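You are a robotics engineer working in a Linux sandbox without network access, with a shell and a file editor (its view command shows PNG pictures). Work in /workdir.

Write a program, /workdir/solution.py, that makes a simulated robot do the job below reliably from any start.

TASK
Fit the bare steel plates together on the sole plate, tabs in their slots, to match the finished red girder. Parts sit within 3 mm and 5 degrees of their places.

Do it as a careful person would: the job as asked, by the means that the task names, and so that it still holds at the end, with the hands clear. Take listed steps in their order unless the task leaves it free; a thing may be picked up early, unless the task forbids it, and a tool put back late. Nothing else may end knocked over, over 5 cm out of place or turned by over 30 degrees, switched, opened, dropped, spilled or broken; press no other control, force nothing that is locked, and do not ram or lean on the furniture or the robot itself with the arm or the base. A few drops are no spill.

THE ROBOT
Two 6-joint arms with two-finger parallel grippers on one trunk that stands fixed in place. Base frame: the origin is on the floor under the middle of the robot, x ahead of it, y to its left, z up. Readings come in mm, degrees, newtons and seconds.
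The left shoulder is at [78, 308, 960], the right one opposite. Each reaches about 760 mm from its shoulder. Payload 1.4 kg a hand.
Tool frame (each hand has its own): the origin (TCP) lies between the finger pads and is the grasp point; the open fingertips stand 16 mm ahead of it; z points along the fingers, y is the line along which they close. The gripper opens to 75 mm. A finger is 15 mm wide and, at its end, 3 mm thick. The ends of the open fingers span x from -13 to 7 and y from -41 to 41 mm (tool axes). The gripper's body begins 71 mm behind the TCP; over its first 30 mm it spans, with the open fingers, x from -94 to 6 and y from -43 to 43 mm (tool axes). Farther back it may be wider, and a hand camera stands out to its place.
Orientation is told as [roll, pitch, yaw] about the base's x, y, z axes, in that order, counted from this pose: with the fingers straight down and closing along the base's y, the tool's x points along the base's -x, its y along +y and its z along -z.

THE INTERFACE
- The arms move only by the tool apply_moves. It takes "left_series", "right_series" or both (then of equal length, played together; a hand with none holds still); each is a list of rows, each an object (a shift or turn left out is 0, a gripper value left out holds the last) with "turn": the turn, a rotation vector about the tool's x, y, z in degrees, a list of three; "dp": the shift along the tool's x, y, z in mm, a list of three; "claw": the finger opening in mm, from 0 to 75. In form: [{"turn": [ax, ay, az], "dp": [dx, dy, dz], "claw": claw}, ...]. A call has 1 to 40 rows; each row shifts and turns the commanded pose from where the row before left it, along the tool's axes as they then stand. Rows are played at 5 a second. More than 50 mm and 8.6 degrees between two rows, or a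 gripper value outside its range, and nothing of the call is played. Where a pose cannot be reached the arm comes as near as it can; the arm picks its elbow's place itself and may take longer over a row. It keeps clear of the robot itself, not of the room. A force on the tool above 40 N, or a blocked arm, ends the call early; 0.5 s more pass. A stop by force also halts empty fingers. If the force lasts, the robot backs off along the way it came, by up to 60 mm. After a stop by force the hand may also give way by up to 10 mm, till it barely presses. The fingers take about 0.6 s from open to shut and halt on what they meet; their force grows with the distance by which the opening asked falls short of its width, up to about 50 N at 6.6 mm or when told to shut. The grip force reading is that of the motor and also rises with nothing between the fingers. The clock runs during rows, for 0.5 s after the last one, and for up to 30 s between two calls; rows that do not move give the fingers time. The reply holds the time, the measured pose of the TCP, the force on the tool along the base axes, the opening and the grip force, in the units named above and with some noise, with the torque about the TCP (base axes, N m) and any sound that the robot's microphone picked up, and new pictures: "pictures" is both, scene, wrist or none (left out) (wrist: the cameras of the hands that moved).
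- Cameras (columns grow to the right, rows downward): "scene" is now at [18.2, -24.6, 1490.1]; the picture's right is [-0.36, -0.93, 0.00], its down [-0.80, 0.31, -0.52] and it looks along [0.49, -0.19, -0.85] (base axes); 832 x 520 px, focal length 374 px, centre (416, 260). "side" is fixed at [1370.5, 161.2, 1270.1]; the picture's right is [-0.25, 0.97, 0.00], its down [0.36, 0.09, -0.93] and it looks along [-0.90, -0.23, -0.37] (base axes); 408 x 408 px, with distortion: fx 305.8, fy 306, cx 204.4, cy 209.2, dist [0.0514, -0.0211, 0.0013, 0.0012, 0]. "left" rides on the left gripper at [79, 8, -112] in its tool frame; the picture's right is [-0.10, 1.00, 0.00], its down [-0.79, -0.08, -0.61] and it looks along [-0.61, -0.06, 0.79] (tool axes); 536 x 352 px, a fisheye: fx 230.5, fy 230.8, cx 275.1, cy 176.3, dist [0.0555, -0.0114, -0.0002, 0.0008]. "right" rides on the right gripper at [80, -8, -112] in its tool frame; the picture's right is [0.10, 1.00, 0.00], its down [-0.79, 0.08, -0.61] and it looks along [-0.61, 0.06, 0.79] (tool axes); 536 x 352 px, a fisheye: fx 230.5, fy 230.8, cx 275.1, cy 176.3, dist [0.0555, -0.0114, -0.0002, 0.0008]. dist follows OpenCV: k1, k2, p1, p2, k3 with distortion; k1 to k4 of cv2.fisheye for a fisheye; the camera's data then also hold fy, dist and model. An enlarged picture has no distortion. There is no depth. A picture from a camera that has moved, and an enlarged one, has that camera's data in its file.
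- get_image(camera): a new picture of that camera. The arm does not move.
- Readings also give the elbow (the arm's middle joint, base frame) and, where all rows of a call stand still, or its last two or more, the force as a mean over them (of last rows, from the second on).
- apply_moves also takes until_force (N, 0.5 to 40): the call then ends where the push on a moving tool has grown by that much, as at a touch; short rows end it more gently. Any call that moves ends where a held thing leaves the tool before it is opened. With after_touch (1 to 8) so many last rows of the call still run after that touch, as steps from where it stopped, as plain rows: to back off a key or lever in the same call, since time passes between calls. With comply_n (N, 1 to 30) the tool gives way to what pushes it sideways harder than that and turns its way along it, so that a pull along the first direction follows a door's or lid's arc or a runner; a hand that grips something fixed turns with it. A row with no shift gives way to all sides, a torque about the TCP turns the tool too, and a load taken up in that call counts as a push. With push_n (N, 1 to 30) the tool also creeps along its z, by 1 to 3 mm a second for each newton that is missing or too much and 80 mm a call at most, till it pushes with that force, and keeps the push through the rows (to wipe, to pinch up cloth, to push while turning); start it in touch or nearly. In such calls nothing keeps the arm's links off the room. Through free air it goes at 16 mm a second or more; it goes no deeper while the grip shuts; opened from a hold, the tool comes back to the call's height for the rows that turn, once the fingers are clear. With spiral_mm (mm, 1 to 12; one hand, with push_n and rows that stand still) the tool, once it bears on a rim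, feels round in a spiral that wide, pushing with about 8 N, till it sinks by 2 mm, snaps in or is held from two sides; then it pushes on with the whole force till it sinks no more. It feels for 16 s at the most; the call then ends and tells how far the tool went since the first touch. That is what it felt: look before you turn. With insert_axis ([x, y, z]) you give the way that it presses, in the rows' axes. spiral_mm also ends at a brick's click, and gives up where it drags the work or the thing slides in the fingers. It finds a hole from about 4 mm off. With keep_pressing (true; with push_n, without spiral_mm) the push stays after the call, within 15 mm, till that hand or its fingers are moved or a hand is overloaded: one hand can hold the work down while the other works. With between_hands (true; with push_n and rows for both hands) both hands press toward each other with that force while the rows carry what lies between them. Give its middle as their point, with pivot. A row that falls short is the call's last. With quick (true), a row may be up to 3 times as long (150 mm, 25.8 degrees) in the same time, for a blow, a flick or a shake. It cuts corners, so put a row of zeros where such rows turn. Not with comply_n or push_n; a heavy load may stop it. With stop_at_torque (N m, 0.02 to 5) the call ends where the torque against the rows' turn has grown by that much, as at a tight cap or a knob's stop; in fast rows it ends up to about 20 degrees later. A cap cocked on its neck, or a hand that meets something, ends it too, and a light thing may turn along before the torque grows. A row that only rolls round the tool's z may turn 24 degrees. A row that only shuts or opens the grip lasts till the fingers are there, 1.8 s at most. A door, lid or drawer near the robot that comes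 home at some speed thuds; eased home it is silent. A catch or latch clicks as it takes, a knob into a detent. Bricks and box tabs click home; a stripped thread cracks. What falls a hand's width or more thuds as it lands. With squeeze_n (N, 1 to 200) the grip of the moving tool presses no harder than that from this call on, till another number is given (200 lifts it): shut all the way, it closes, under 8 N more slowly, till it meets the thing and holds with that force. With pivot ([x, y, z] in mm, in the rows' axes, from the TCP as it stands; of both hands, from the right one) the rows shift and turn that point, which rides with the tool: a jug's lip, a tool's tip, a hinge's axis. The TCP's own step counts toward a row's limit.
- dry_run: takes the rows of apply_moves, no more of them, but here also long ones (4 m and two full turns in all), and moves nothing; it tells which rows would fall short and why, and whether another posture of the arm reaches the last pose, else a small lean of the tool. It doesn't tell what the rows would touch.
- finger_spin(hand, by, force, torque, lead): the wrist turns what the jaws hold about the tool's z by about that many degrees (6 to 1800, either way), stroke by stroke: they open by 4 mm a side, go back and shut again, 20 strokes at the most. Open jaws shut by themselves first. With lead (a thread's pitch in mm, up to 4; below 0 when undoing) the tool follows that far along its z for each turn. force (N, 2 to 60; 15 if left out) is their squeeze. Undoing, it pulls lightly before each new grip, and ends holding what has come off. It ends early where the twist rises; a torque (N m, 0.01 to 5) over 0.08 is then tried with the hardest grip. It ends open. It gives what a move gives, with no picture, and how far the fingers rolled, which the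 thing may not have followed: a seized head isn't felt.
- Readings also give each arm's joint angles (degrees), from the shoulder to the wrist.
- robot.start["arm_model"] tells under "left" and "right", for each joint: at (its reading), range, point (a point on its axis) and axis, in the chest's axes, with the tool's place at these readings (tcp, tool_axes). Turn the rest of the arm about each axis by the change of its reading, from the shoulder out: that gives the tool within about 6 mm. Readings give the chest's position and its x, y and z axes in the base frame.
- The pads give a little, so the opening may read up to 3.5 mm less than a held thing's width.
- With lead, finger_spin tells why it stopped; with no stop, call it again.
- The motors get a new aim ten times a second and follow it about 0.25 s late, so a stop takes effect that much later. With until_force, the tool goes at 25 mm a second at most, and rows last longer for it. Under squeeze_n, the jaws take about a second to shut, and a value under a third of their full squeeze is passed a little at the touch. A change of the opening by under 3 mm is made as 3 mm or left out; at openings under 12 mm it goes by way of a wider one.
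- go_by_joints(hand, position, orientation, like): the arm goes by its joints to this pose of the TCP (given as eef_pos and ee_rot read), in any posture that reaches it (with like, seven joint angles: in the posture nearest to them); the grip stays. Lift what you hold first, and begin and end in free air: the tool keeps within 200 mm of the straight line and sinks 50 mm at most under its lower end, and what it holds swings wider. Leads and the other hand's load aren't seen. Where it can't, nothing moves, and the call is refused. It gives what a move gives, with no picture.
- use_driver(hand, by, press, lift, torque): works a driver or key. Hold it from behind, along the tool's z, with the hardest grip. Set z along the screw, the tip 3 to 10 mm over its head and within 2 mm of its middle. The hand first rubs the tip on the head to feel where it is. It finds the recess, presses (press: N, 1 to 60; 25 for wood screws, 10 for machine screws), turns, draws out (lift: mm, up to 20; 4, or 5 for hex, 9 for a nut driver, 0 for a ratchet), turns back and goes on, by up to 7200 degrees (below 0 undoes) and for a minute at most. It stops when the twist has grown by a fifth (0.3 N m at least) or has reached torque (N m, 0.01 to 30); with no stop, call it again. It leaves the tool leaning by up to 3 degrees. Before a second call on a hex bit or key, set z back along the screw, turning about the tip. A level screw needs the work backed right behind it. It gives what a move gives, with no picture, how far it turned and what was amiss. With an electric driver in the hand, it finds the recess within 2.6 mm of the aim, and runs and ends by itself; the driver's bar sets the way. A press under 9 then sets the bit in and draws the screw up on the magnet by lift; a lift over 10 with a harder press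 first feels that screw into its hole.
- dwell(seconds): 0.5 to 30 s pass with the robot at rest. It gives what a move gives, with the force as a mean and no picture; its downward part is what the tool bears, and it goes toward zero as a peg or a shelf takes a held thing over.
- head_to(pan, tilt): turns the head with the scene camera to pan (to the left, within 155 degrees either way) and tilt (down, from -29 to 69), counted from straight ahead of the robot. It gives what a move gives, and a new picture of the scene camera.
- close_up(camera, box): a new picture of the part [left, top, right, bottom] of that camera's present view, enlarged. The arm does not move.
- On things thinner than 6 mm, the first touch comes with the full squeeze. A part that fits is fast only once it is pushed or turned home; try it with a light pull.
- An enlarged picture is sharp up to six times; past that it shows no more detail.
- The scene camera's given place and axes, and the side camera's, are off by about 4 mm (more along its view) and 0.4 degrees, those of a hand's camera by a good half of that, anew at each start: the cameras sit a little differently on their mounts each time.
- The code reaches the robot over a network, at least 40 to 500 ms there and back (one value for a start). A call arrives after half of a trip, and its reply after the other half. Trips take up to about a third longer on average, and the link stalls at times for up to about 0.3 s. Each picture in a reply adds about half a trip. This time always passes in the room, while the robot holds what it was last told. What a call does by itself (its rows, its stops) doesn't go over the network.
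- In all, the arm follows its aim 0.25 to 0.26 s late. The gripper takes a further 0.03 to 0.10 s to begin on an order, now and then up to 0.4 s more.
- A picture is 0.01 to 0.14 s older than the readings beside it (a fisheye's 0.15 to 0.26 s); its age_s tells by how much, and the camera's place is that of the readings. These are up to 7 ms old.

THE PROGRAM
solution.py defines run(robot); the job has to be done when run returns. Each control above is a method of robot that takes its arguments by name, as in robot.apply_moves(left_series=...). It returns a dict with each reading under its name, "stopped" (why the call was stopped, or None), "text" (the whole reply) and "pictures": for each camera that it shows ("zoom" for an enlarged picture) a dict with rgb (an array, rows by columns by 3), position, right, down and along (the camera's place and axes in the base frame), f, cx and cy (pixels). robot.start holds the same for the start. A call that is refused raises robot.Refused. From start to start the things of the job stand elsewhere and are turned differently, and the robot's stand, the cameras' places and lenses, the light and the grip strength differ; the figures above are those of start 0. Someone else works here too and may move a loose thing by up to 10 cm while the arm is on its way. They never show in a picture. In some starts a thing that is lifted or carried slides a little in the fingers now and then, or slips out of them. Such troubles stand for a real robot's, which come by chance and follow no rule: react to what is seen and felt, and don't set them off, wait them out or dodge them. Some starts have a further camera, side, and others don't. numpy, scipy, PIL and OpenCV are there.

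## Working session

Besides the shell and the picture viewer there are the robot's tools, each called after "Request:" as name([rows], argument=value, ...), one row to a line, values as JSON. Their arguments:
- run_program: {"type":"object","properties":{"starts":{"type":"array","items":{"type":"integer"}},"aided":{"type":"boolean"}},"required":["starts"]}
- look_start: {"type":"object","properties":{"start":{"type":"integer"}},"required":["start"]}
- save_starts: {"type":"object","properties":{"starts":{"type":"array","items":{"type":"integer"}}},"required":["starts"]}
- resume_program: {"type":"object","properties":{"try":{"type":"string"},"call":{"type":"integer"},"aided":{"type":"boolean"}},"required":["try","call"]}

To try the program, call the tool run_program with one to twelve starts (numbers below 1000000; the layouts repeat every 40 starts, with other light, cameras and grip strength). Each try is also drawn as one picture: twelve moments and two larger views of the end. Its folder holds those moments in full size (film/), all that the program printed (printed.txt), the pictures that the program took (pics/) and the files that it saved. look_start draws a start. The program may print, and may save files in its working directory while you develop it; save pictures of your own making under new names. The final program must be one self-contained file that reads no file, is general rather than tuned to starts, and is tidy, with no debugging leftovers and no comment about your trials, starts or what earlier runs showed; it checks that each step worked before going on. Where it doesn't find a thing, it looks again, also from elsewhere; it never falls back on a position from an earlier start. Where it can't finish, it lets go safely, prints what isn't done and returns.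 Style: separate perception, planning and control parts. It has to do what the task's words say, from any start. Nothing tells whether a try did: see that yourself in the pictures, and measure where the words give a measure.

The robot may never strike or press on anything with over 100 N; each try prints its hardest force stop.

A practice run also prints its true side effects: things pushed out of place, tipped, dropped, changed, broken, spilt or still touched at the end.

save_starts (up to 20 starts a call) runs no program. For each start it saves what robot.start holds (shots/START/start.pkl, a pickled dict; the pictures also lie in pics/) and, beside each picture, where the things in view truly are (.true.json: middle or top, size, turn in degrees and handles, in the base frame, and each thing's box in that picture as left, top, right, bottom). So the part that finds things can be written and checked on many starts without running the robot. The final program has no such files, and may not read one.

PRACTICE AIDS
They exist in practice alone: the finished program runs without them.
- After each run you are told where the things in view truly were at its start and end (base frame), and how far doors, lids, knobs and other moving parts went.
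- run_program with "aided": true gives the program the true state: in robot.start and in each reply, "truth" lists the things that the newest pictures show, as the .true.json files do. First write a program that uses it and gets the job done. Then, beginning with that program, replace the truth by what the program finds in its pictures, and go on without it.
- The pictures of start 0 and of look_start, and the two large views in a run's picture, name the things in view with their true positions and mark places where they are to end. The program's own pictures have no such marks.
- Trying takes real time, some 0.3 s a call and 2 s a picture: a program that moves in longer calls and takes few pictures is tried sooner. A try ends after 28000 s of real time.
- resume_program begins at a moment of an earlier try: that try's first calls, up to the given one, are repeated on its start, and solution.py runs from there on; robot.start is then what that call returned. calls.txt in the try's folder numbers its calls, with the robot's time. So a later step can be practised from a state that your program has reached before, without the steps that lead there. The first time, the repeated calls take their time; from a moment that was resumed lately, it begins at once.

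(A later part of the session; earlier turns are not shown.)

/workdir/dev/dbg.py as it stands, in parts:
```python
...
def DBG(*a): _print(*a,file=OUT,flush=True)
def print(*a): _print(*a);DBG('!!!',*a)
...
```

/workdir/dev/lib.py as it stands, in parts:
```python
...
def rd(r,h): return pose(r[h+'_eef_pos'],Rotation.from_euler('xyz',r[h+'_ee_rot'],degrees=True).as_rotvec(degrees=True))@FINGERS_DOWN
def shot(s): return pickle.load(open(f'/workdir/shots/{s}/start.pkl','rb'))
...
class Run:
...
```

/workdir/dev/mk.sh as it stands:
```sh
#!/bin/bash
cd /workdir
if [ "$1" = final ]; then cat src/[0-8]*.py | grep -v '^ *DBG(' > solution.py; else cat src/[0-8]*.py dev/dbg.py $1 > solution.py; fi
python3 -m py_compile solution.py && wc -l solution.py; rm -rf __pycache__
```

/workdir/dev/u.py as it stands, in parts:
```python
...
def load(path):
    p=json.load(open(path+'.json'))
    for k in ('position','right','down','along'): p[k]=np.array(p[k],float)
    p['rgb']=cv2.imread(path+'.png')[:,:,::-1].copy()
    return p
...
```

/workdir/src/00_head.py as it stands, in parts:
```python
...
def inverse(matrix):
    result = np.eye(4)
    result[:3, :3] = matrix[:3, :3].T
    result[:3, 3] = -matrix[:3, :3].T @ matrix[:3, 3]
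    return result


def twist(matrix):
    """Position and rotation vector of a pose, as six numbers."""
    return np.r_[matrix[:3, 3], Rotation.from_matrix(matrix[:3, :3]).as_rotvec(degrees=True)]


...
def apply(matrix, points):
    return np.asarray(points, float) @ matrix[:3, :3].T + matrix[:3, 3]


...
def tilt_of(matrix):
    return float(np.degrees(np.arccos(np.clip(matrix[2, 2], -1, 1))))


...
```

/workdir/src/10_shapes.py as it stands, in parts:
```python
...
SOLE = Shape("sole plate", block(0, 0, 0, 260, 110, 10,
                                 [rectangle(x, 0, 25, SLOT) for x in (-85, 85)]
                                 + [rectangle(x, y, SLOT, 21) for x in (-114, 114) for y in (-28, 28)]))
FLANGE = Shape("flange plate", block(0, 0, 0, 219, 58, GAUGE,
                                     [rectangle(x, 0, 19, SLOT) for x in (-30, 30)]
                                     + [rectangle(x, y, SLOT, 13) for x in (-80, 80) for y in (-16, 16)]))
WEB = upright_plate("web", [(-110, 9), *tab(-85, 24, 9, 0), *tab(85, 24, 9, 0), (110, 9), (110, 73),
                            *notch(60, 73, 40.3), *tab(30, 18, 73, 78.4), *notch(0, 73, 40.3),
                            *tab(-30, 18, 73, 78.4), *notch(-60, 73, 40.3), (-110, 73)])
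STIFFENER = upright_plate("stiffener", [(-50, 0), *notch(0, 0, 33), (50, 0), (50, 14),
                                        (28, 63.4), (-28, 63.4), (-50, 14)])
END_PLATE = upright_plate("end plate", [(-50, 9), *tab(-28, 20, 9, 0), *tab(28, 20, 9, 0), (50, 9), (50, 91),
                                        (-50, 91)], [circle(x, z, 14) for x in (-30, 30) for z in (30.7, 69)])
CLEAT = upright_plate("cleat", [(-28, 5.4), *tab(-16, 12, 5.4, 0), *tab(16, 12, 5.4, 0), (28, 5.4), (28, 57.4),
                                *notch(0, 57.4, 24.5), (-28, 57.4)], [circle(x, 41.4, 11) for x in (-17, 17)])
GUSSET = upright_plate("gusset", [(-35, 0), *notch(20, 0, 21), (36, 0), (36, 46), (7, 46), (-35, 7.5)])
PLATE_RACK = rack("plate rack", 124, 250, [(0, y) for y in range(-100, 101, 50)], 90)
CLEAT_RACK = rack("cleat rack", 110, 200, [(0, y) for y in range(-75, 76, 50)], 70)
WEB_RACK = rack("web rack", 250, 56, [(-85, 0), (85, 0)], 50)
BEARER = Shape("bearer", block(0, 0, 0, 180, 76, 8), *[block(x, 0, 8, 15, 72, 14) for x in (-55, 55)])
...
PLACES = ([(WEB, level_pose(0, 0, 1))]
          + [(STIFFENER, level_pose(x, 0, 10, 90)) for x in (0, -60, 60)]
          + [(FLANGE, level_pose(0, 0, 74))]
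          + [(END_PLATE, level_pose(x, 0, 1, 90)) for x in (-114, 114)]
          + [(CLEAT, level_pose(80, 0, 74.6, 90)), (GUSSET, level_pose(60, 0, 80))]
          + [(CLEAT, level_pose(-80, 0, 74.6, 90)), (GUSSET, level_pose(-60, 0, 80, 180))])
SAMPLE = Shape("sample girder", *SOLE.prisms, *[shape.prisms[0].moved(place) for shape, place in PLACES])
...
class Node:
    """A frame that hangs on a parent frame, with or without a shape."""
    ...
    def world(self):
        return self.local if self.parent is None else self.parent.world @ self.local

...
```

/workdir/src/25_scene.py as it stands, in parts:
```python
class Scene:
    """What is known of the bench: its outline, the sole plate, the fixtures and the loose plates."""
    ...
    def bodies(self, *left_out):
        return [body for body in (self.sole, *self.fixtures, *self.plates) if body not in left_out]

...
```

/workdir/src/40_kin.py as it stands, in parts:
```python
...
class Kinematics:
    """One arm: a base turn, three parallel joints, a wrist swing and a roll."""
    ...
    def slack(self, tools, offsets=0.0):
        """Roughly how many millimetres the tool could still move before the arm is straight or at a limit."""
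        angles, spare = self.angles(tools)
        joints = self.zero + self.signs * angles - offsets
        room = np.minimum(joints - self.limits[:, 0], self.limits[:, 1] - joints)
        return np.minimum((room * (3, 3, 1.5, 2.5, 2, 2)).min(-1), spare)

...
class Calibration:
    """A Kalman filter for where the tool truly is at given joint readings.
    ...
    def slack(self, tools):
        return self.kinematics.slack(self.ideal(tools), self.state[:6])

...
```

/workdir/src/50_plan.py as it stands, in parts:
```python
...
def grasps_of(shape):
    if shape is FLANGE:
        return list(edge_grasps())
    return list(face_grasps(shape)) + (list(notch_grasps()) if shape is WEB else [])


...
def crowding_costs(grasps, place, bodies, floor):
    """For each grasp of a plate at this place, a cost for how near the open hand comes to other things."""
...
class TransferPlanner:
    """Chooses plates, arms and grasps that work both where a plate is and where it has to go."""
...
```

View /workdir/v/a.png

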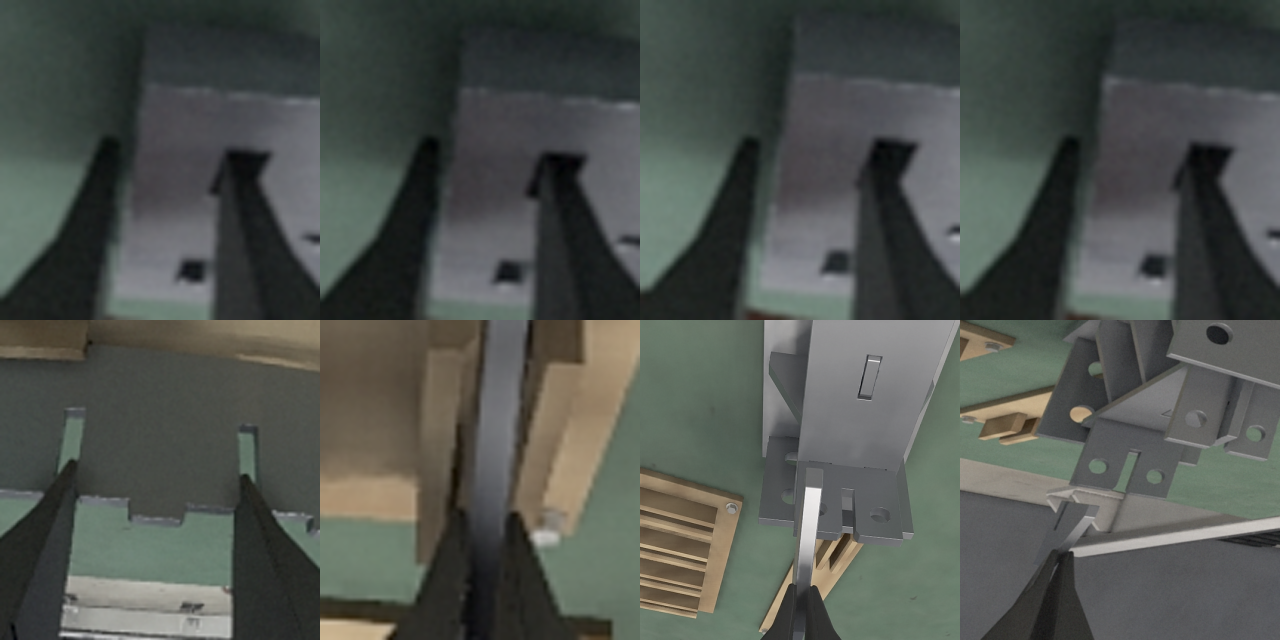

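```bash
cd /workdir/runs; for d in 010* 011* 013*; do echo "## $d"; grep -E '===== [a-z]|inhand' $d/out.txt | grep -v stroke | awk '/=====/{n=$2" "$3" "$4" "$(NF-1)} /inhand/{sub(/ *inhand /,""); sub(/\] \[\[.*/,"]"); printf "%s %s; ", n, $0}' | sed 's/  */ /g' | cut -c1-900; echo; done
```

```text
## 010_start28

## 010_start36

## 011_start1
web right [ sole [ 0.2 0. 0.1 0.3 -0. -0.1] 0.58 148 [0.95, 0.23, 0.49, 0.21, 0.42, 0.16]; web right [ sole [ 0.7 0.2 0.2 -0.1 -0.4 0.2] 0.59 366 [0.45, 0.04, 0.23, 0.04, 0.23, 0.04]; stiffener left [ sole [ 0.6 -0.2 -0.8 -0.3 -0.2 -0. ] 0.65 75 [0.42, 0.3, 1.07, 0.26, 0.44, 0.37]; stiffener left [ sole [-0.1 -0. -1.4 0.4 0.9 -0.2] 0.56 293 [0.11, 0.05, 0.63, 0.05, 0.21, 0.06]; stiffener left [ sole [ 0.4 -0. -0.2 -0.3 -0.2 0. ] 0.65 76 [0.42, 0.29, 1.33, 0.25, 0.5, 0.37]; stiffener left [ sole [ 0. -0.1 -1.8 0.5 0.9 -0.3] 0.54 297 [0.1, 0.05, 0.61, 0.05, 0.2, 0.06]; stiffener left [ sole [-0.4 0. -0.7 -0.3 -0.1 -0.3] 0.54 75 [0.87, 0.29, 0.96, 0.26, 0.7, 0.38]; stiffener left [ sole [ 2.4 0.2 -3.8 0.5 -1. 0.2] 0.46 280 [0.56, 0.06, 0.78, 0.08, 0.53, 0.08]; flange plate left sole [ 0. -0.1 -0.1 0. -0.2 0.2] 0.67 161 [0.23, 0.08, 0.25, 0.7, 0.2, 0.1]; flange plate left sole [-0.2 0.1 0.3 

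## 011_start36
web right [ sole [ 0.3 -0.1 0.4 -0.1 0.1 0. ] 0.64 124 [0.93, 0.26, 0.48, 0.23, 0.38, 0.16]; web right [ sole [-0.5 -0.1 0.1 0. 0.2 -0.2] 0.59 319 [0.43, 0.05, 0.16, 0.05, 0.21, 0.04]; stiffener left [-29.3 sole [ 0.3 -0.1 0. 0.2 -0.1 0.2] 0.69 46 [0.98, 0.35, 0.77, 0.51, 0.87, 0.37]; stiffener left [-29.3 sole [-0.2 0.2 0. 0.4 0.1 -0.1] 0.77 118 [1.07, 0.08, 0.91, 0.15, 0.85, 0.1]; stiffener left [-32.5 sole [-0.2 -0.2 0.3 0. 0.2 -0.2] 0.64 38 [0.89, 0.46, 1.11, 0.51, 0.85, 0.47]; stiffener left [-32.5 sole [ 0. 0.3 0.1 0.2 -0.1 0.1] 0.76 85 [0.92, 0.13, 1.15, 0.16, 0.86, 0.2]; stiffener right [-32.5 sole [ 0.5 0.1 -0.3 -0.3 -0.2 0.3] 0.75 35 [0.84, 0.42, 1.09, 0.57, 0.81, 0.61]; stiffener right [-32.5 sole [ 0.1 -0.1 -0. -0. 0.1 -0.2] 0.76 85 [0.9, 0.13, 1.16, 0.16, 0.86, 0.2]; flange plate right sole [ 0. -0.1 -0.3 -0.2 0.3 -0.2] 0.82 168 [0.2, 0.07, 0.21, 0.63, 0.17, 0.08]; flange pl

## 013_start40
web right [-30. 53 [ 0. -0.1 0.2 -0.2 -0.1 0. ]; stiffener right [-29.3 6.0 [-0.2 -0.3 -0.5 -0.2 0.4 -0.4]; stiffener right [-28.9 6.0 [-0.1 -0.1 -0.2 -0.6 -0.2 -0. ]; stiffener left [-35.3 6.0 [-0.9 0.3 0.1 0. 0.3 0.3]; flange plate right 58 [-0.1 0.1 0.1 -2.1 1.4 0.3]; end plate right 6.0 [ 1.1 0. -0.6 -0.2 -0. 0. ]; end plate left 6.0 [-1.5 0.4 0.8 -0.1 0.2 0.5]; cleat right [-16.5 6.0 [ 0.3 -0.3 0.1 -0.2 0.4 -0.6]; gusset right [ 6.0 [-0.5 0.5 0.5 0.4 0.4 0.3]; cleat right [-16.5 6.0 [-1.6 -0.3 1. 0.6 0.1 -0.3]; gusset right [ 6.0 [-0.3 0.4 1.3 0.2 0.5 -0. ]; gusset right [ 6.0 [ 4.9 0.2 -0.3 0.4 2.3 -0.4]; gusset right [ 6.0 [ 2.4 0.1 0.5 -0. 1.4 -0. ]; gusset right [ 6.0 [-6.7 0. -0.1 0.3 -3.3 0.2]; 

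## 013_start45

## 013_start52

## 013_start76
web right [ 6.0 [ 0.2 0.2 0.2 0.1 -0.1 0.2]; stiffener left [-31. 6.0 [-0.1 0.8 -0.1 0.1 0.4 0.8]; stiffener right [-32.5 6.0 [-3.2 0.2 -2.2 -0.2 3.2 0.3]; stiffener left [-32.5 6.0 [ 0.1 0. -0.4 0.1 -0.1 0.1]; flange plate right 58 [-0.1 -0. 0.4 -0.2 0.3 0. ]; end plate right 6.0 [ 0.6 -0.1 -0.8 -0.1 -0.2 -0.1]; end plate left 6.0 [-1. 0.4 0.6 -0.1 -0. 0.6]; cleat right [-16.5 6.0 [ 0.4 -0.4 -0.1 -0.5 -0.1 0.1]; gusset right [ 6.0 [-1.5 0.4 0.7 0.6 0.4 0. ]; cleat right [-16.5 6.0 [ 1. 0.3 1.7 0.4 -0.6 0. ]; gusset right [ 6.0 [-1. -0.1 -6.5 -0.2 5.5 0.5]; 
```

```bash
cd /workdir/dev; cat >> lib.py <<'E'
SHAPES={s.name:s for s in (SOLE,FLANGE,WEB,STIFFENER,END_PLATE,CLEAT,GUSSET,PLATE_RACK,CLEAT_RACK,WEB_RACK,BEARER,SAMPLE)}
def scene_at(R,c,st):
    B=[Node(SHAPES[n],w) for n,w in R.L[c]['bodies']]
    sc=Scene(np.array([(170,-750,740),(950,-750,740),(950,750,740),(170,750,740.)]),B[0],B[1:6],B[6:])
    cal={}
    for h in ('left','right'):
        cal[h]=Calibration(Kinematics(shot(st%40),h));cal[h].state=[e for k,e in sorted(R.L.items()) if k<=c and e['tag']=='move' and e['hand']==h][-1]['state']
    return sc,cal
E
cat > q.py <<'E'
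from lib import *
R=Run(13,76);sc,cal=scene_at(R,321,76)
P=TransferPlanner(sc,cal)
g=[p for p in sc.plates if p.shape is GUSSET and p.world[2,3]<760][0]
print(twist(g.world),twist(sc.sole.world))
G=grasps_of(GUSSET);place=sc.sole.world@PLACES[-1][1]
tools=np.array([x.tool for x in G])
c1=crowding_costs(G,g.world,sc.bodies(g),740);c2=crowding_costs(G,place,sc.bodies(g),740)
s1=cal['right'].slack(g.world@tools);s2=cal['right'].slack(place@tools)
for i,x in enumerate(G):
    if c2[i]<500 and s2[i]>2: print(apply(x.tool,(0,0,16))[[0,2]],round(180-tilt_of(x.tool)),'cost %.1f crowd %.1f %.1f slack %.0f %.0f'%(x.cost,c1[i],c2[i],s1[i],s2[i]))
E
python3 q.py
```

```text
[ 348.62 -315.45  752.12   -0.14    0.     -0.24] [432.29 -99.34 744.12   0.     0.   103.16]
[33. 25.] 0 cost 2.2 crowd 0.7 1.3 slack 107 61
[35. 25.] 0 cost 2.8 crowd 0.7 0.3 slack 108 61
[-9. 26.] 10 cost 2.2 crowd 0.8 1.1 slack 71 42
[37. 26.] 10 cost 2.1 crowd 0.8 1.6 slack 90 55
[39. 26.] 10 cost 2.7 crowd 0.8 0.5 slack 91 56
[-5. 27.] 20 cost 1.8 crowd 0.8 0.3 slack 56 34
[-3. 27.] 20 cost 1.4 crowd 0.8 1.0 slack 56 34
[-1. 27.] 20 cost 1.0 crowd 0.8 2.3 slack 57 35
[-3. 28.] 30 cost 2.1 crowd 0.7 0.0 slack 40 23
[-1. 28.] 30 cost 1.7 crowd 0.7 0.1 slack 40 24
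[ 1. 28.] 30 cost 1.4 crowd 0.7 0.8 slack 41 24
[ 3. 28.] 30 cost 1.1 crowd 0.7 2.1 slack 42 25
[-7. 25.] 0 cost 2.8 crowd 0.7 0.0 slack -118 58
[-5. 25.] 0 cost 2.4 crowd 0.7 0.0 slack -118 59
[-3. 25.] 0 cost 2.1 crowd 0.7 0.0 slack -118 59
[-1. 25.] 0 cost 1.7 crowd 0.7 0.0 slack -118 59
[ 1. 25.] 0 cost 1.4 crowd 0.7 0.0 slack -118 59
[ 3. 25.] 0 cost 1.2 crowd 0.7 0.0 slack -118 59
[ 5. 25.] 0 cost 1.0 crowd 0.7 0.4 slack -118 59
[ 7. 25.] 0 cost 0.9 crowd 0.7 1.4 slack -119 59
[-7. 26.] 10 cost 2.2 crowd 0.8 0.0 slack -119 62
[-5. 26.] 10 cost 1.7 crowd 0.8 0.0 slack -119 62
[-3. 26.] 10 cost 1.4 crowd 0.8 0.0 slack -119 62
[-1. 26.] 10 cost 1.1 crowd 0.8 0.0 slack -119 62
[ 1. 26.] 10 cost 0.9 crowd 0.8 0.5 slack -119 62
[ 3. 26.] 10 cost 0.6 crowd 0.8 1.7 slack -119 62
[-7. 27.] 20 cost 1.8 crowd 0.8 0.0 slack -120 63
[-5. 27.] 20 cost 1.5 crowd 0.8 0.3 slack -120 63
[-3. 27.] 20 cost 1.0 crowd 0.8 1.1 slack -120 63
[-1. 27.] 20 cost 0.8 crowd 0.8 2.0 slack -121 62
[-9. 28.] 30 cost 2.2 crowd 0.7 0.9 slack -121 59
[-7. 28.] 30 cost 1.7 crowd 0.7 2.3 slack -122 58
[33. 29.] 40 cost 2.7 crowd 0.4 1.2 slack -123 33
[29. 30.] 50 cost 2.9 crowd 0.6 2.2 slack -124 19
[31. 30.] 50 cost 3.3 crowd 0.6 0.8 slack -124 19
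[33. 30.] 50 cost 4.0 crowd 0.4 0.1 slack -124 18
```

```bash
cd /workdir/runs; for d in 011* 013_start40 013_start76; do echo "## $d"; awk '/=====/{n=$0; sub(/===== /,"",n); gsub(/  */," ",n)} / w [0-9]/{for(i=1;i<=NF;i++) if($i=="w") w=$(i+1)} /grasp dev/{d=$0; gsub(/  */," ",d); sub(/ grasp dev/,"",d); print substr(n,1,48), "w",w, substr(d,1,18)}' $d/out.txt | grep -v flange; done
```

```text
## 011_start1
web right [ 7.5 0. 70.4 0. -20. 0. ] 6.0 sole 0. w 6.0  [ 1.6 -0.3 1.9 -0
stiffener left [ 20.2 0. 56.2 0. -10. 0. ] 6.0 s w 5.7  [ 1.6 0.2 0.2 0.2
stiffener left [ 20.2 0. 56.2 0. -10. 0. ] 6.0 s w 5.7  [ 0.3 0.1 0.7 0. 
stiffener left [ 20.2 0. 56.2 0. -10. 0. ] 6.0 s w 5.7  [ 1.6 -0.3 0.6 -0
end plate left [-51.3 0. 80.3 0. -40. 0. ] 6.0 s w 6.0  [ 0.3 -0.3 0.2 -0
end plate left [-49. 0. 81.9 0. -30. 0. ] 6.0 so w 6.0  [-0.1 -0.2 -0.6 0
cleat right [ 7. 0. 48.3 0. -30. 0. ] 6.0 sole 1 w 5.7  [-1.2 -0.4 -0.5 -
gusset right [ -5.3 0. 41.3 0. -40. 0. ] 6.0 sol w 5.2  [ 2.1 -0.6 1.6 -0
cleat right [-16.5 0. 49.4 0. -20. 0. ] 6.0 sole w 5.7  [ 1.2 0.1 -0. -0.
gusset left [ -9. 0. 41.9 0. -30. 0. ] 6.0 sole  w 5.2  [-1. -0.4 1.3 -0.
## 011_start36
web right [ -7.5 -0. 70.4 0. -20. 180. ] 6.0 sol w 5.9  [-0.5 0.1 1.9 0.1
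stiffener left [-29.3 0. 52.7 0. -40. 0. ] 6.0 s w 5.7  [ 0.5 -0.1 -0.2 -
stiffener left [-32.5 0. 55.4 0. -20. 0. ] 6.0 s w 5.7  [-0.5 -0. 0.3 -0.
stiffener right [-32.5 0. 55.4 0. -20. 0. ] 6.0  w 5.7  [ 0.6 -0.3 -1.6 0
end plate left [-51.3 0. 80.3 0. -40. 0. ] 6.0 s w 5.9  [-0.9 -0.3 -1. -0
end plate right [-51.3 0. 80.3 0. -40. 0. ] 6.0  w 5.9  [0.4 0.3 1.8 0.3 
cleat right [-16.5 0. 49.4 0. -20. 0. ] 6.0 sole w 5.7  [-1.5 -0.1 -0.4 0
gusset right [ -9. 0. 41.9 0. -30. 0. ] 6.0 sole w 5.4  [0.7 0.4 0.4 0.8 
cleat right [-16.5 0. 49.4 0. -20. 0. ] 6.0 sole w 5.7  [0.6 0.5 0.4 0.6 
gusset right [ -9. 0. 41.9 0. -30. 0. ] 6.0 sole w 5.4  [-0.7 0.5 1.5 1. 
## 013_start40
web right [-30. 8.3 72.3 -0. -40. -90. ] 53 sole w 52.8  [-0.1 3.1 -4. 0.9
stiffener right [-29.3 0. 52.7 0. -40. 0. ] 6.0  w 5.7  [0.6 0.1 2.6 0.4 
stiffener right [-28.9 0. 48.4 0. -60. 0. ] 6.0  w 5.7  [ 1.4 0.1 3.1 0.7
stiffener left [-35.3 0. 52.7 0. -40. 0. ] 6.0 s w 5.7  [ 0.8 -0.3 0.4 -0
end plate right [-51.3 0. 80.3 0. -40. 0. ] 6.0  w 5.7  [ 1.7 -0. 5.2 0.3
end plate left [-49. 0. 81.9 0. -30. 0. ] 6.0 so w 5.9  [-1. -0.4 -0.5 -0
cleat right [-16.5 0. 49.4 0. -20. 0. ] 6.0 sole w 5.7  [-0.1 0.2 1. 0.4 
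gusset right [ -5.3 0. 41.3 0. -40. 0. ] 6.0 sol w 5.5  [ 0.3 -0.6 0.8 -0
cleat right [-16.5 0. 49.4 0. -20. 0. ] 6.0 sole w 5.7  [ 2. 0.1 1. -0.4 
gusset right [ 36.2 0. 41.8 0. -10. 0. ] 6.0 sol w 5.3  [ 2.1 0.6 0.5 1.3
## 013_start76
web right [ 7.5 0. 70.4 0. -20. 0. ] 6.0 sole w 5.9  [-1.1 -0.3 3.7 -0
stiffener left [-31. 0. 54.3 0. -30. 0. ] 6.0 so w 5.6  [ 1.8 -0.9 1.8 -0
stiffener right [-32.5 0. 55.4 0. -20. 0. ] 6.0  w 5.6  [ 1.3 -0.5 0.6 0.
stiffener left [-32.5 0. 55.4 0. -20. 0. ] 6.0 s w 5.6  [ 0.6 0.2 0.3 -0.
end plate right [-51.3 0. 80.3 0. -40. 0. ] 6.0  w 5.9  [-0.4 0.2 0.3 0.4
end plate left [-49. 0. 81.9 0. -30. 0. ] 6.0 so w 5.9  [-0.4 0. 1.4 0. -
cleat right [-16.5 0. 49.4 0. -20. 0. ] 6.0 sole w 5.9  [-1.7 0.4 -0.9 0.
gusset right [ -5.3 0. 41.3 0. -40. 0. ] 6.0 sol w 5.3  [-0.9 -0.5 -1.5 -
cleat right [-16.5 0. 49.4 0. -20. 0. ] 6.0 sole w 5.9  [ 0.9 -0.5 0.9 -0
gusset right [ -9. 0. 41.9 0. -30. 0. ] 6.0 sole w 5.3  [-1. -0.6 -1.4 -0
gusset right [ -9. 0. 41.9 0. -30. 0. ] 6.0 sole w 5.3  [ 0.5 -0. -0.2 0.
```

```bash
cd /workdir; cat > dev/x1.py <<'E'

def _run(robot):
    def show(r): DBG(r['time_s'],r['right_eef_pos'],r['right_ee_rot'],r['right_joint angles'],r['right_contact_force'])
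    show(robot.start)
    DBG(robot.start['text'][:300])
    for i in range(4): show(robot.dwell(seconds=0.5))
    for d in (1,1,-1,-1,3,-3):
        show(robot.apply_moves(right_series=[{'dp':[0,0,d]}]));show(robot.dwell(seconds=0.5))
E
bash dev/mk.sh dev/x1.py
```

```text
2007 solution.py
```

Request:
resume_program(try="013_start52", call=25)

```text
start 52: the program ran to its end; ended at 108 s after 16 calls; force stops 0; side effects: gd sole0 is still touched; picture: runs/015_start52/film.png
truly, at the start (base frame, mm): sole plate middle [564.0, -148.0, 745.0], turned -52.0 degrees; slotted web middle [600.0, -440.0, 787.0], turned -90.0 degrees; stiffener middle [500.0, 200.0, 780.0], turned 0.0 degrees; stiffener middle [500.0, 150.0, 780.0], turned 0.0 degrees; stiffener middle [500.0, 50.0, 780.0], turned 0.0 degrees; girder end plate middle [500.0, 250.0, 793.0], turned 0.0 degrees; girder end plate middle [500.0, 100.0, 793.0], turned 0.0 degrees; flange plate middle [384.0, -136.0, 765.0], turned -94.0 degrees; purlin cleat middle [450.0, -415.0, 777.0], turned 0.0 degrees; purlin cleat middle [450.0, -465.0, 777.0], turned 0.0 degrees; slotted gusset middle [450.0, -365.0, 771.0], turned 0.0 degrees; slotted gusset middle [450.0, -515.0, 771.0], turned 0.0 degrees
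truly, at the end (base frame, mm): sole plate middle [564.0, -148.0, 745.0], turned -52.0 degrees; slotted web middle [600.0, -440.0, 787.0], turned -90.0 degrees; stiffener middle [500.0, 200.0, 780.0], turned 0.0 degrees; stiffener middle [500.0, 150.0, 780.0], turned 0.0 degrees; stiffener middle [500.0, 50.0, 780.0], turned 0.0 degrees; girder end plate middle [500.0, 250.0, 793.0], turned 0.0 degrees; girder end plate middle [500.0, 100.0, 793.0], turned 0.0 degrees; flange plate middle [384.0, -136.0, 765.0], turned -94.0 degrees; purlin cleat middle [450.0, -415.0, 777.0], turned 0.0 degrees; purlin cleat middle [450.0, -465.0, 777.0], turned 0.0 degrees; slotted gusset middle [450.0, -365.0, 771.0], turned 0.0 degrees; slotted gusset middle [450.0, -515.0, 771.0], turned 0.0 degrees; finished girder middle [800.0, -150.0, 806.0], turned -102.0 degrees; sample sign middle [839.0, 100.0, 777.0], turned -90.0 degrees
```

```bash
cd /workdir; cut -c1-200 runs/015_start52/out.txt
```

```text
89.0 [669.9, -231.0, 794.7] [-0.5, -34.3, 38.5] [3.5, 76.1, 0.0, 28.1, 46.3, 71.6, -30.0] [-7.6, -0.4, 1.3]
time_s: 89.0
left_eef_pos: [226.2, 465.7, 984.4]
left_ee_rot: [0.2, -29.9, -12.0]
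left_contact_force: [0.2, 0.1, -0.6]
left_moment: [0.01, -0.02, -0.01]
left_width: 75.0
left_gripper_force: 0.0
left_joint angles: [-54.9, -16.6, 0.0, 118.2, 65.5, 62.8, -63.7]
left_elbow: [27.9, 255.0, 1212.8]
right_e
90.3 [665.3, -231.1, 788.6] [0.4, -33.3, 38.0] [3.5, 76.7, 0.0, 27.9, 47.2, 71.6, -30.0] [-7.6, 0.0, 0.6]
91.5 [665.3, -231.0, 788.6] [0.4, -33.3, 38.0] [3.5, 76.7, 0.0, 27.9, 47.2, 71.6, -30.0] [-7.6, -1.0, 0.2]
92.8 [665.4, -231.0, 788.6] [0.4, -33.3, 38.0] [3.5, 76.7, 0.0, 27.9, 47.2, 71.6, -30.0] [-6.8, -0.9, 0.5]
94.1 [665.4, -230.9, 788.6] [0.3, -33.3, 38.0] [3.5, 76.7, 0.0, 27.9, 47.2, 71.6, -30.0] [-6.9, -0.8, 1.2]
95.1 [664.6, -230.7, 781.7] [0.7, -32.9, 37.9] [3.6, 77.7, 0.0, 27.3, 47.2, 71.6, -29.9] [-6.8, 0.5, 0.8]
96.4 [663.9, -230.9, 780.6] [0.8, -32.8, 37.8] [3.5, 77.8, 0.0, 27.3, 47.3, 71.6, -29.9] [-1.9, 0.4, 1.2]
97.3 [663.2, -231.2, 778.4] [0.9, -32.6, 37.7] [3.5, 78.0, 0.0, 27.4, 47.2, 71.6, -29.9] [-2.0, 0.1, 0.0]
98.7 [663.2, -231.1, 778.5] [0.9, -32.6, 37.7] [3.5, 78.0, 0.0, 27.4, 47.2, 71.6, -29.9] [-2.6, -0.4, -0.9]
99.6 [663.6, -231.2, 779.5] [0.9, -32.6, 37.7] [3.5, 78.1, 0.0, 26.8, 47.6, 71.6, -29.9] [-2.9, -0.3, 0.2]
100.9 [663.6, -231.2, 779.6] [0.9, -32.6, 37.7] [3.5, 78.1, 0.0, 26.8, 47.6, 71.6, -29.9] [-3.7, -0.1, -0.3]
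101.9 [663.0, -231.0, 778.1] [1.0, -32.5, 37.7] [3.5, 78.5, 0.0, 26.3, 47.9, 71.6, -29.9] [4.4, 0.4, 0.9]
103.2 [663.0, -231.0, 777.9] [1.0, -32.4, 37.7] [3.5, 78.5, 0.0, 26.4, 47.9, 71.6, -29.9] [3.8, -0.1, 0.5]
104.2 [664.1, -230.8, 777.6] [0.9, -32.6, 37.7] [3.5, 78.6, 0.0, 26.4, 47.6, 71.6, -29.9] [-5.9, -1.1, 1.5]
105.4 [664.2, -230.7, 777.9] [0.9, -32.7, 37.7] [3.5, 78.5, 0.0, 26.4, 47.6, 71.6, -29.9] [-6.1, -0.5, -0.1]
106.4 [663.8, -231.1, 778.1] [1.0, -32.6, 37.7] [3.5, 78.5, 0.0, 26.3, 47.8, 71.6, -29.9] [5.6, -0.3, 1.5]
107.7 [662.8, -231.1, 777.5] [1.1, -32.4, 37.6] [3.5, 78.2, 0.0, 27.1, 47.5, 71.6, -29.9] [1.8, -1.1, 0.5]
END real 14 cpu 1 MB 126
```

```bash
cd /workdir/dev; cat > q.py <<'E'
from lib import *
for st,cs in ((52,(24,26)),(45,range(24,68,2))):
  R=Run(13,st)
  s=shot(st%40)
  j0=json.load(open(R.d+'/pics/000_right.json'))
  for c in cs:
    p=json.load(open(R.f[c][:-4]+'.json'));r=R.L[c-1]['reply']
    print(st,c,p.get('age_s'),apply(inverse(rd(r,'right')),p['position']),end=' | ' if c%4 else '\n')
print(p.keys())
E
python3 q.py; grep -l get_image /workdir/runs/00*/calls.txt | head -3; python3 - <<'E'
import pickle,glob
for f in sorted(glob.glob('/workdir/runs/00*/log.pkl'))[:6]:
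    L=pickle.load(open(f,'rb'))
    for e in (L if isinstance(L,list) else L.values()):
        r=e.get('reply',{})
        if r.get('pictures'): print(f,e.get('tag'),list(r.keys()));break
E
```

```text
52 24 0.23 [  79.14   -8.03 -112.24]
52 26 0.252 [  85.29   -5.29 -109.83] | 45 24 0.179 [  79.29   -7.97 -112.47]
45 26 0.172 [  79.31   -8.26 -112.38] | 45 28 0.166 [  79.21   -8.53 -112.58]
45 30 0.169 [  78.88   -8.62 -112.55] | 45 32 0.162 [  79.41   -8.12 -112.85]
45 34 0.188 [  79.18   -8.62 -112.5 ] | 45 36 0.182 [  79.67   -7.95 -112.28]
45 38 0.183 [  78.72   -8.61 -112.74] | 45 40 0.186 [  79.     -8.48 -112.35]
45 42 0.179 [  79.12   -8.11 -112.43] | 45 44 0.174 [  79.3    -8.61 -112.42]
45 46 0.178 [  79.3    -7.75 -112.66] | 45 48 0.178 [  79.28   -8.36 -112.56]
45 50 0.183 [  79.06   -8.11 -112.28] | 45 52 0.183 [  79.17   -8.46 -112.67]
45 54 0.187 [  78.91   -8.36 -112.58] | 45 56 0.177 [  79.07   -8.11 -112.58]
45 58 0.183 [  78.79   -8.82 -112.62] | 45 60 0.162 [  78.84   -8.12 -112.52]
45 62 0.176 [  79.15   -8.16 -112.56] | 45 64 0.189 [  78.97   -8.03 -112.52]
45 66 0.169 [  79.11   -8.02 -112.58] | dict_keys(['position', 'right', 'down', 'along', 'f', 'cx', 'cy', 'fy', 'dist', 'model', 'age_s'])
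/workdir/runs/005_start1/calls.txt
/workdir/runs/006_start1/calls.txt
/workdir/runs/007_start2/calls.txt
/workdir/runs/005_start1/log.pkl start ['stopped', 'text', 'time_s', 'left_eef_pos', 'left_ee_rot', 'left_contact_force', 'left_moment', 'left_width', 'left_gripper_force', 'left_joint angles', 'left_elbow', 'right_eef_pos', 'right_ee_rot', 'right_contact_force', 'right_moment', 'right_width', 'right_gripper_force', 'right_joint angles', 'right_elbow', 'chest position', 'chest axes', 'head pan, tilt', 'truth', 'pictures', 'arm_model']
/workdir/runs/006_start1/log.pkl start ['stopped', 'text', 'time_s', 'left_eef_pos', 'left_ee_rot', 'left_contact_force', 'left_moment', 'left_width', 'left_gripper_force', 'left_joint angles', 'left_elbow', 'right_eef_pos', 'right_ee_rot', 'right_contact_force', 'right_moment', 'right_width', 'right_gripper_force', 'right_joint angles', 'right_elbow', 'chest position', 'chest axes', 'head pan, tilt', 'truth', 'pictures', 'arm_model']
/workdir/runs/007_start2/log.pkl start ['stopped', 'text', 'time_s', 'left_eef_pos', 'left_ee_rot', 'left_contact_force', 'left_moment', 'left_width', 'left_gripper_force', 'left_joint angles', 'left_elbow', 'right_eef_pos', 'right_ee_rot', 'right_contact_force', 'right_moment', 'right_width', 'right_gripper_force', 'right_joint angles', 'right_elbow', 'chest position', 'chest axes', 'head pan, tilt', 'truth', 'pictures', 'arm_model']
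/workdir/runs/007_start5/log.pkl start ['stopped', 'text', 'time_s', 'left_eef_pos', 'left_ee_rot', 'left_contact_force', 'left_moment', 'left_width', 'left_gripper_force', 'left_joint angles', 'left_elbow', 'right_eef_pos', 'right_ee_rot', 'right_contact_force', 'right_moment', 'right_width', 'right_gripper_force', 'right_joint angles', 'right_elbow', 'chest position', 'chest axes', 'head pan, tilt', 'truth', 'pictures', 'arm_model']
/workdir/runs/008_start24/log.pkl start ['stopped', 'text', 'time_s', 'left_eef_pos', 'left_ee_rot', 'left_contact_force', 'left_moment', 'left_width', 'left_gripper_force', 'left_joint angles', 'left_elbow', 'right_eef_pos', 'right_ee_rot', 'right_contact_force', 'right_moment', 'right_width', 'right_gripper_force', 'right_joint angles', 'right_elbow', 'chest position', 'chest axes', 'head pan, tilt', 'truth', 'pictures', 'arm_model']
/workdir/runs/008_start7/log.pkl start ['stopped', 'text', 'time_s', 'left_eef_pos', 'left_ee_rot', 'left_contact_force', 'left_moment', 'left_width', 'left_gripper_force', 'left_joint angles', 'left_elbow', 'right_eef_pos', 'right_ee_rot', 'right_contact_force', 'right_moment', 'right_width', 'right_gripper_force', 'right_joint angles', 'right_elbow', 'chest position', 'chest axes', 'head pan, tilt', 'truth', 'pictures', 'arm_model']
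```

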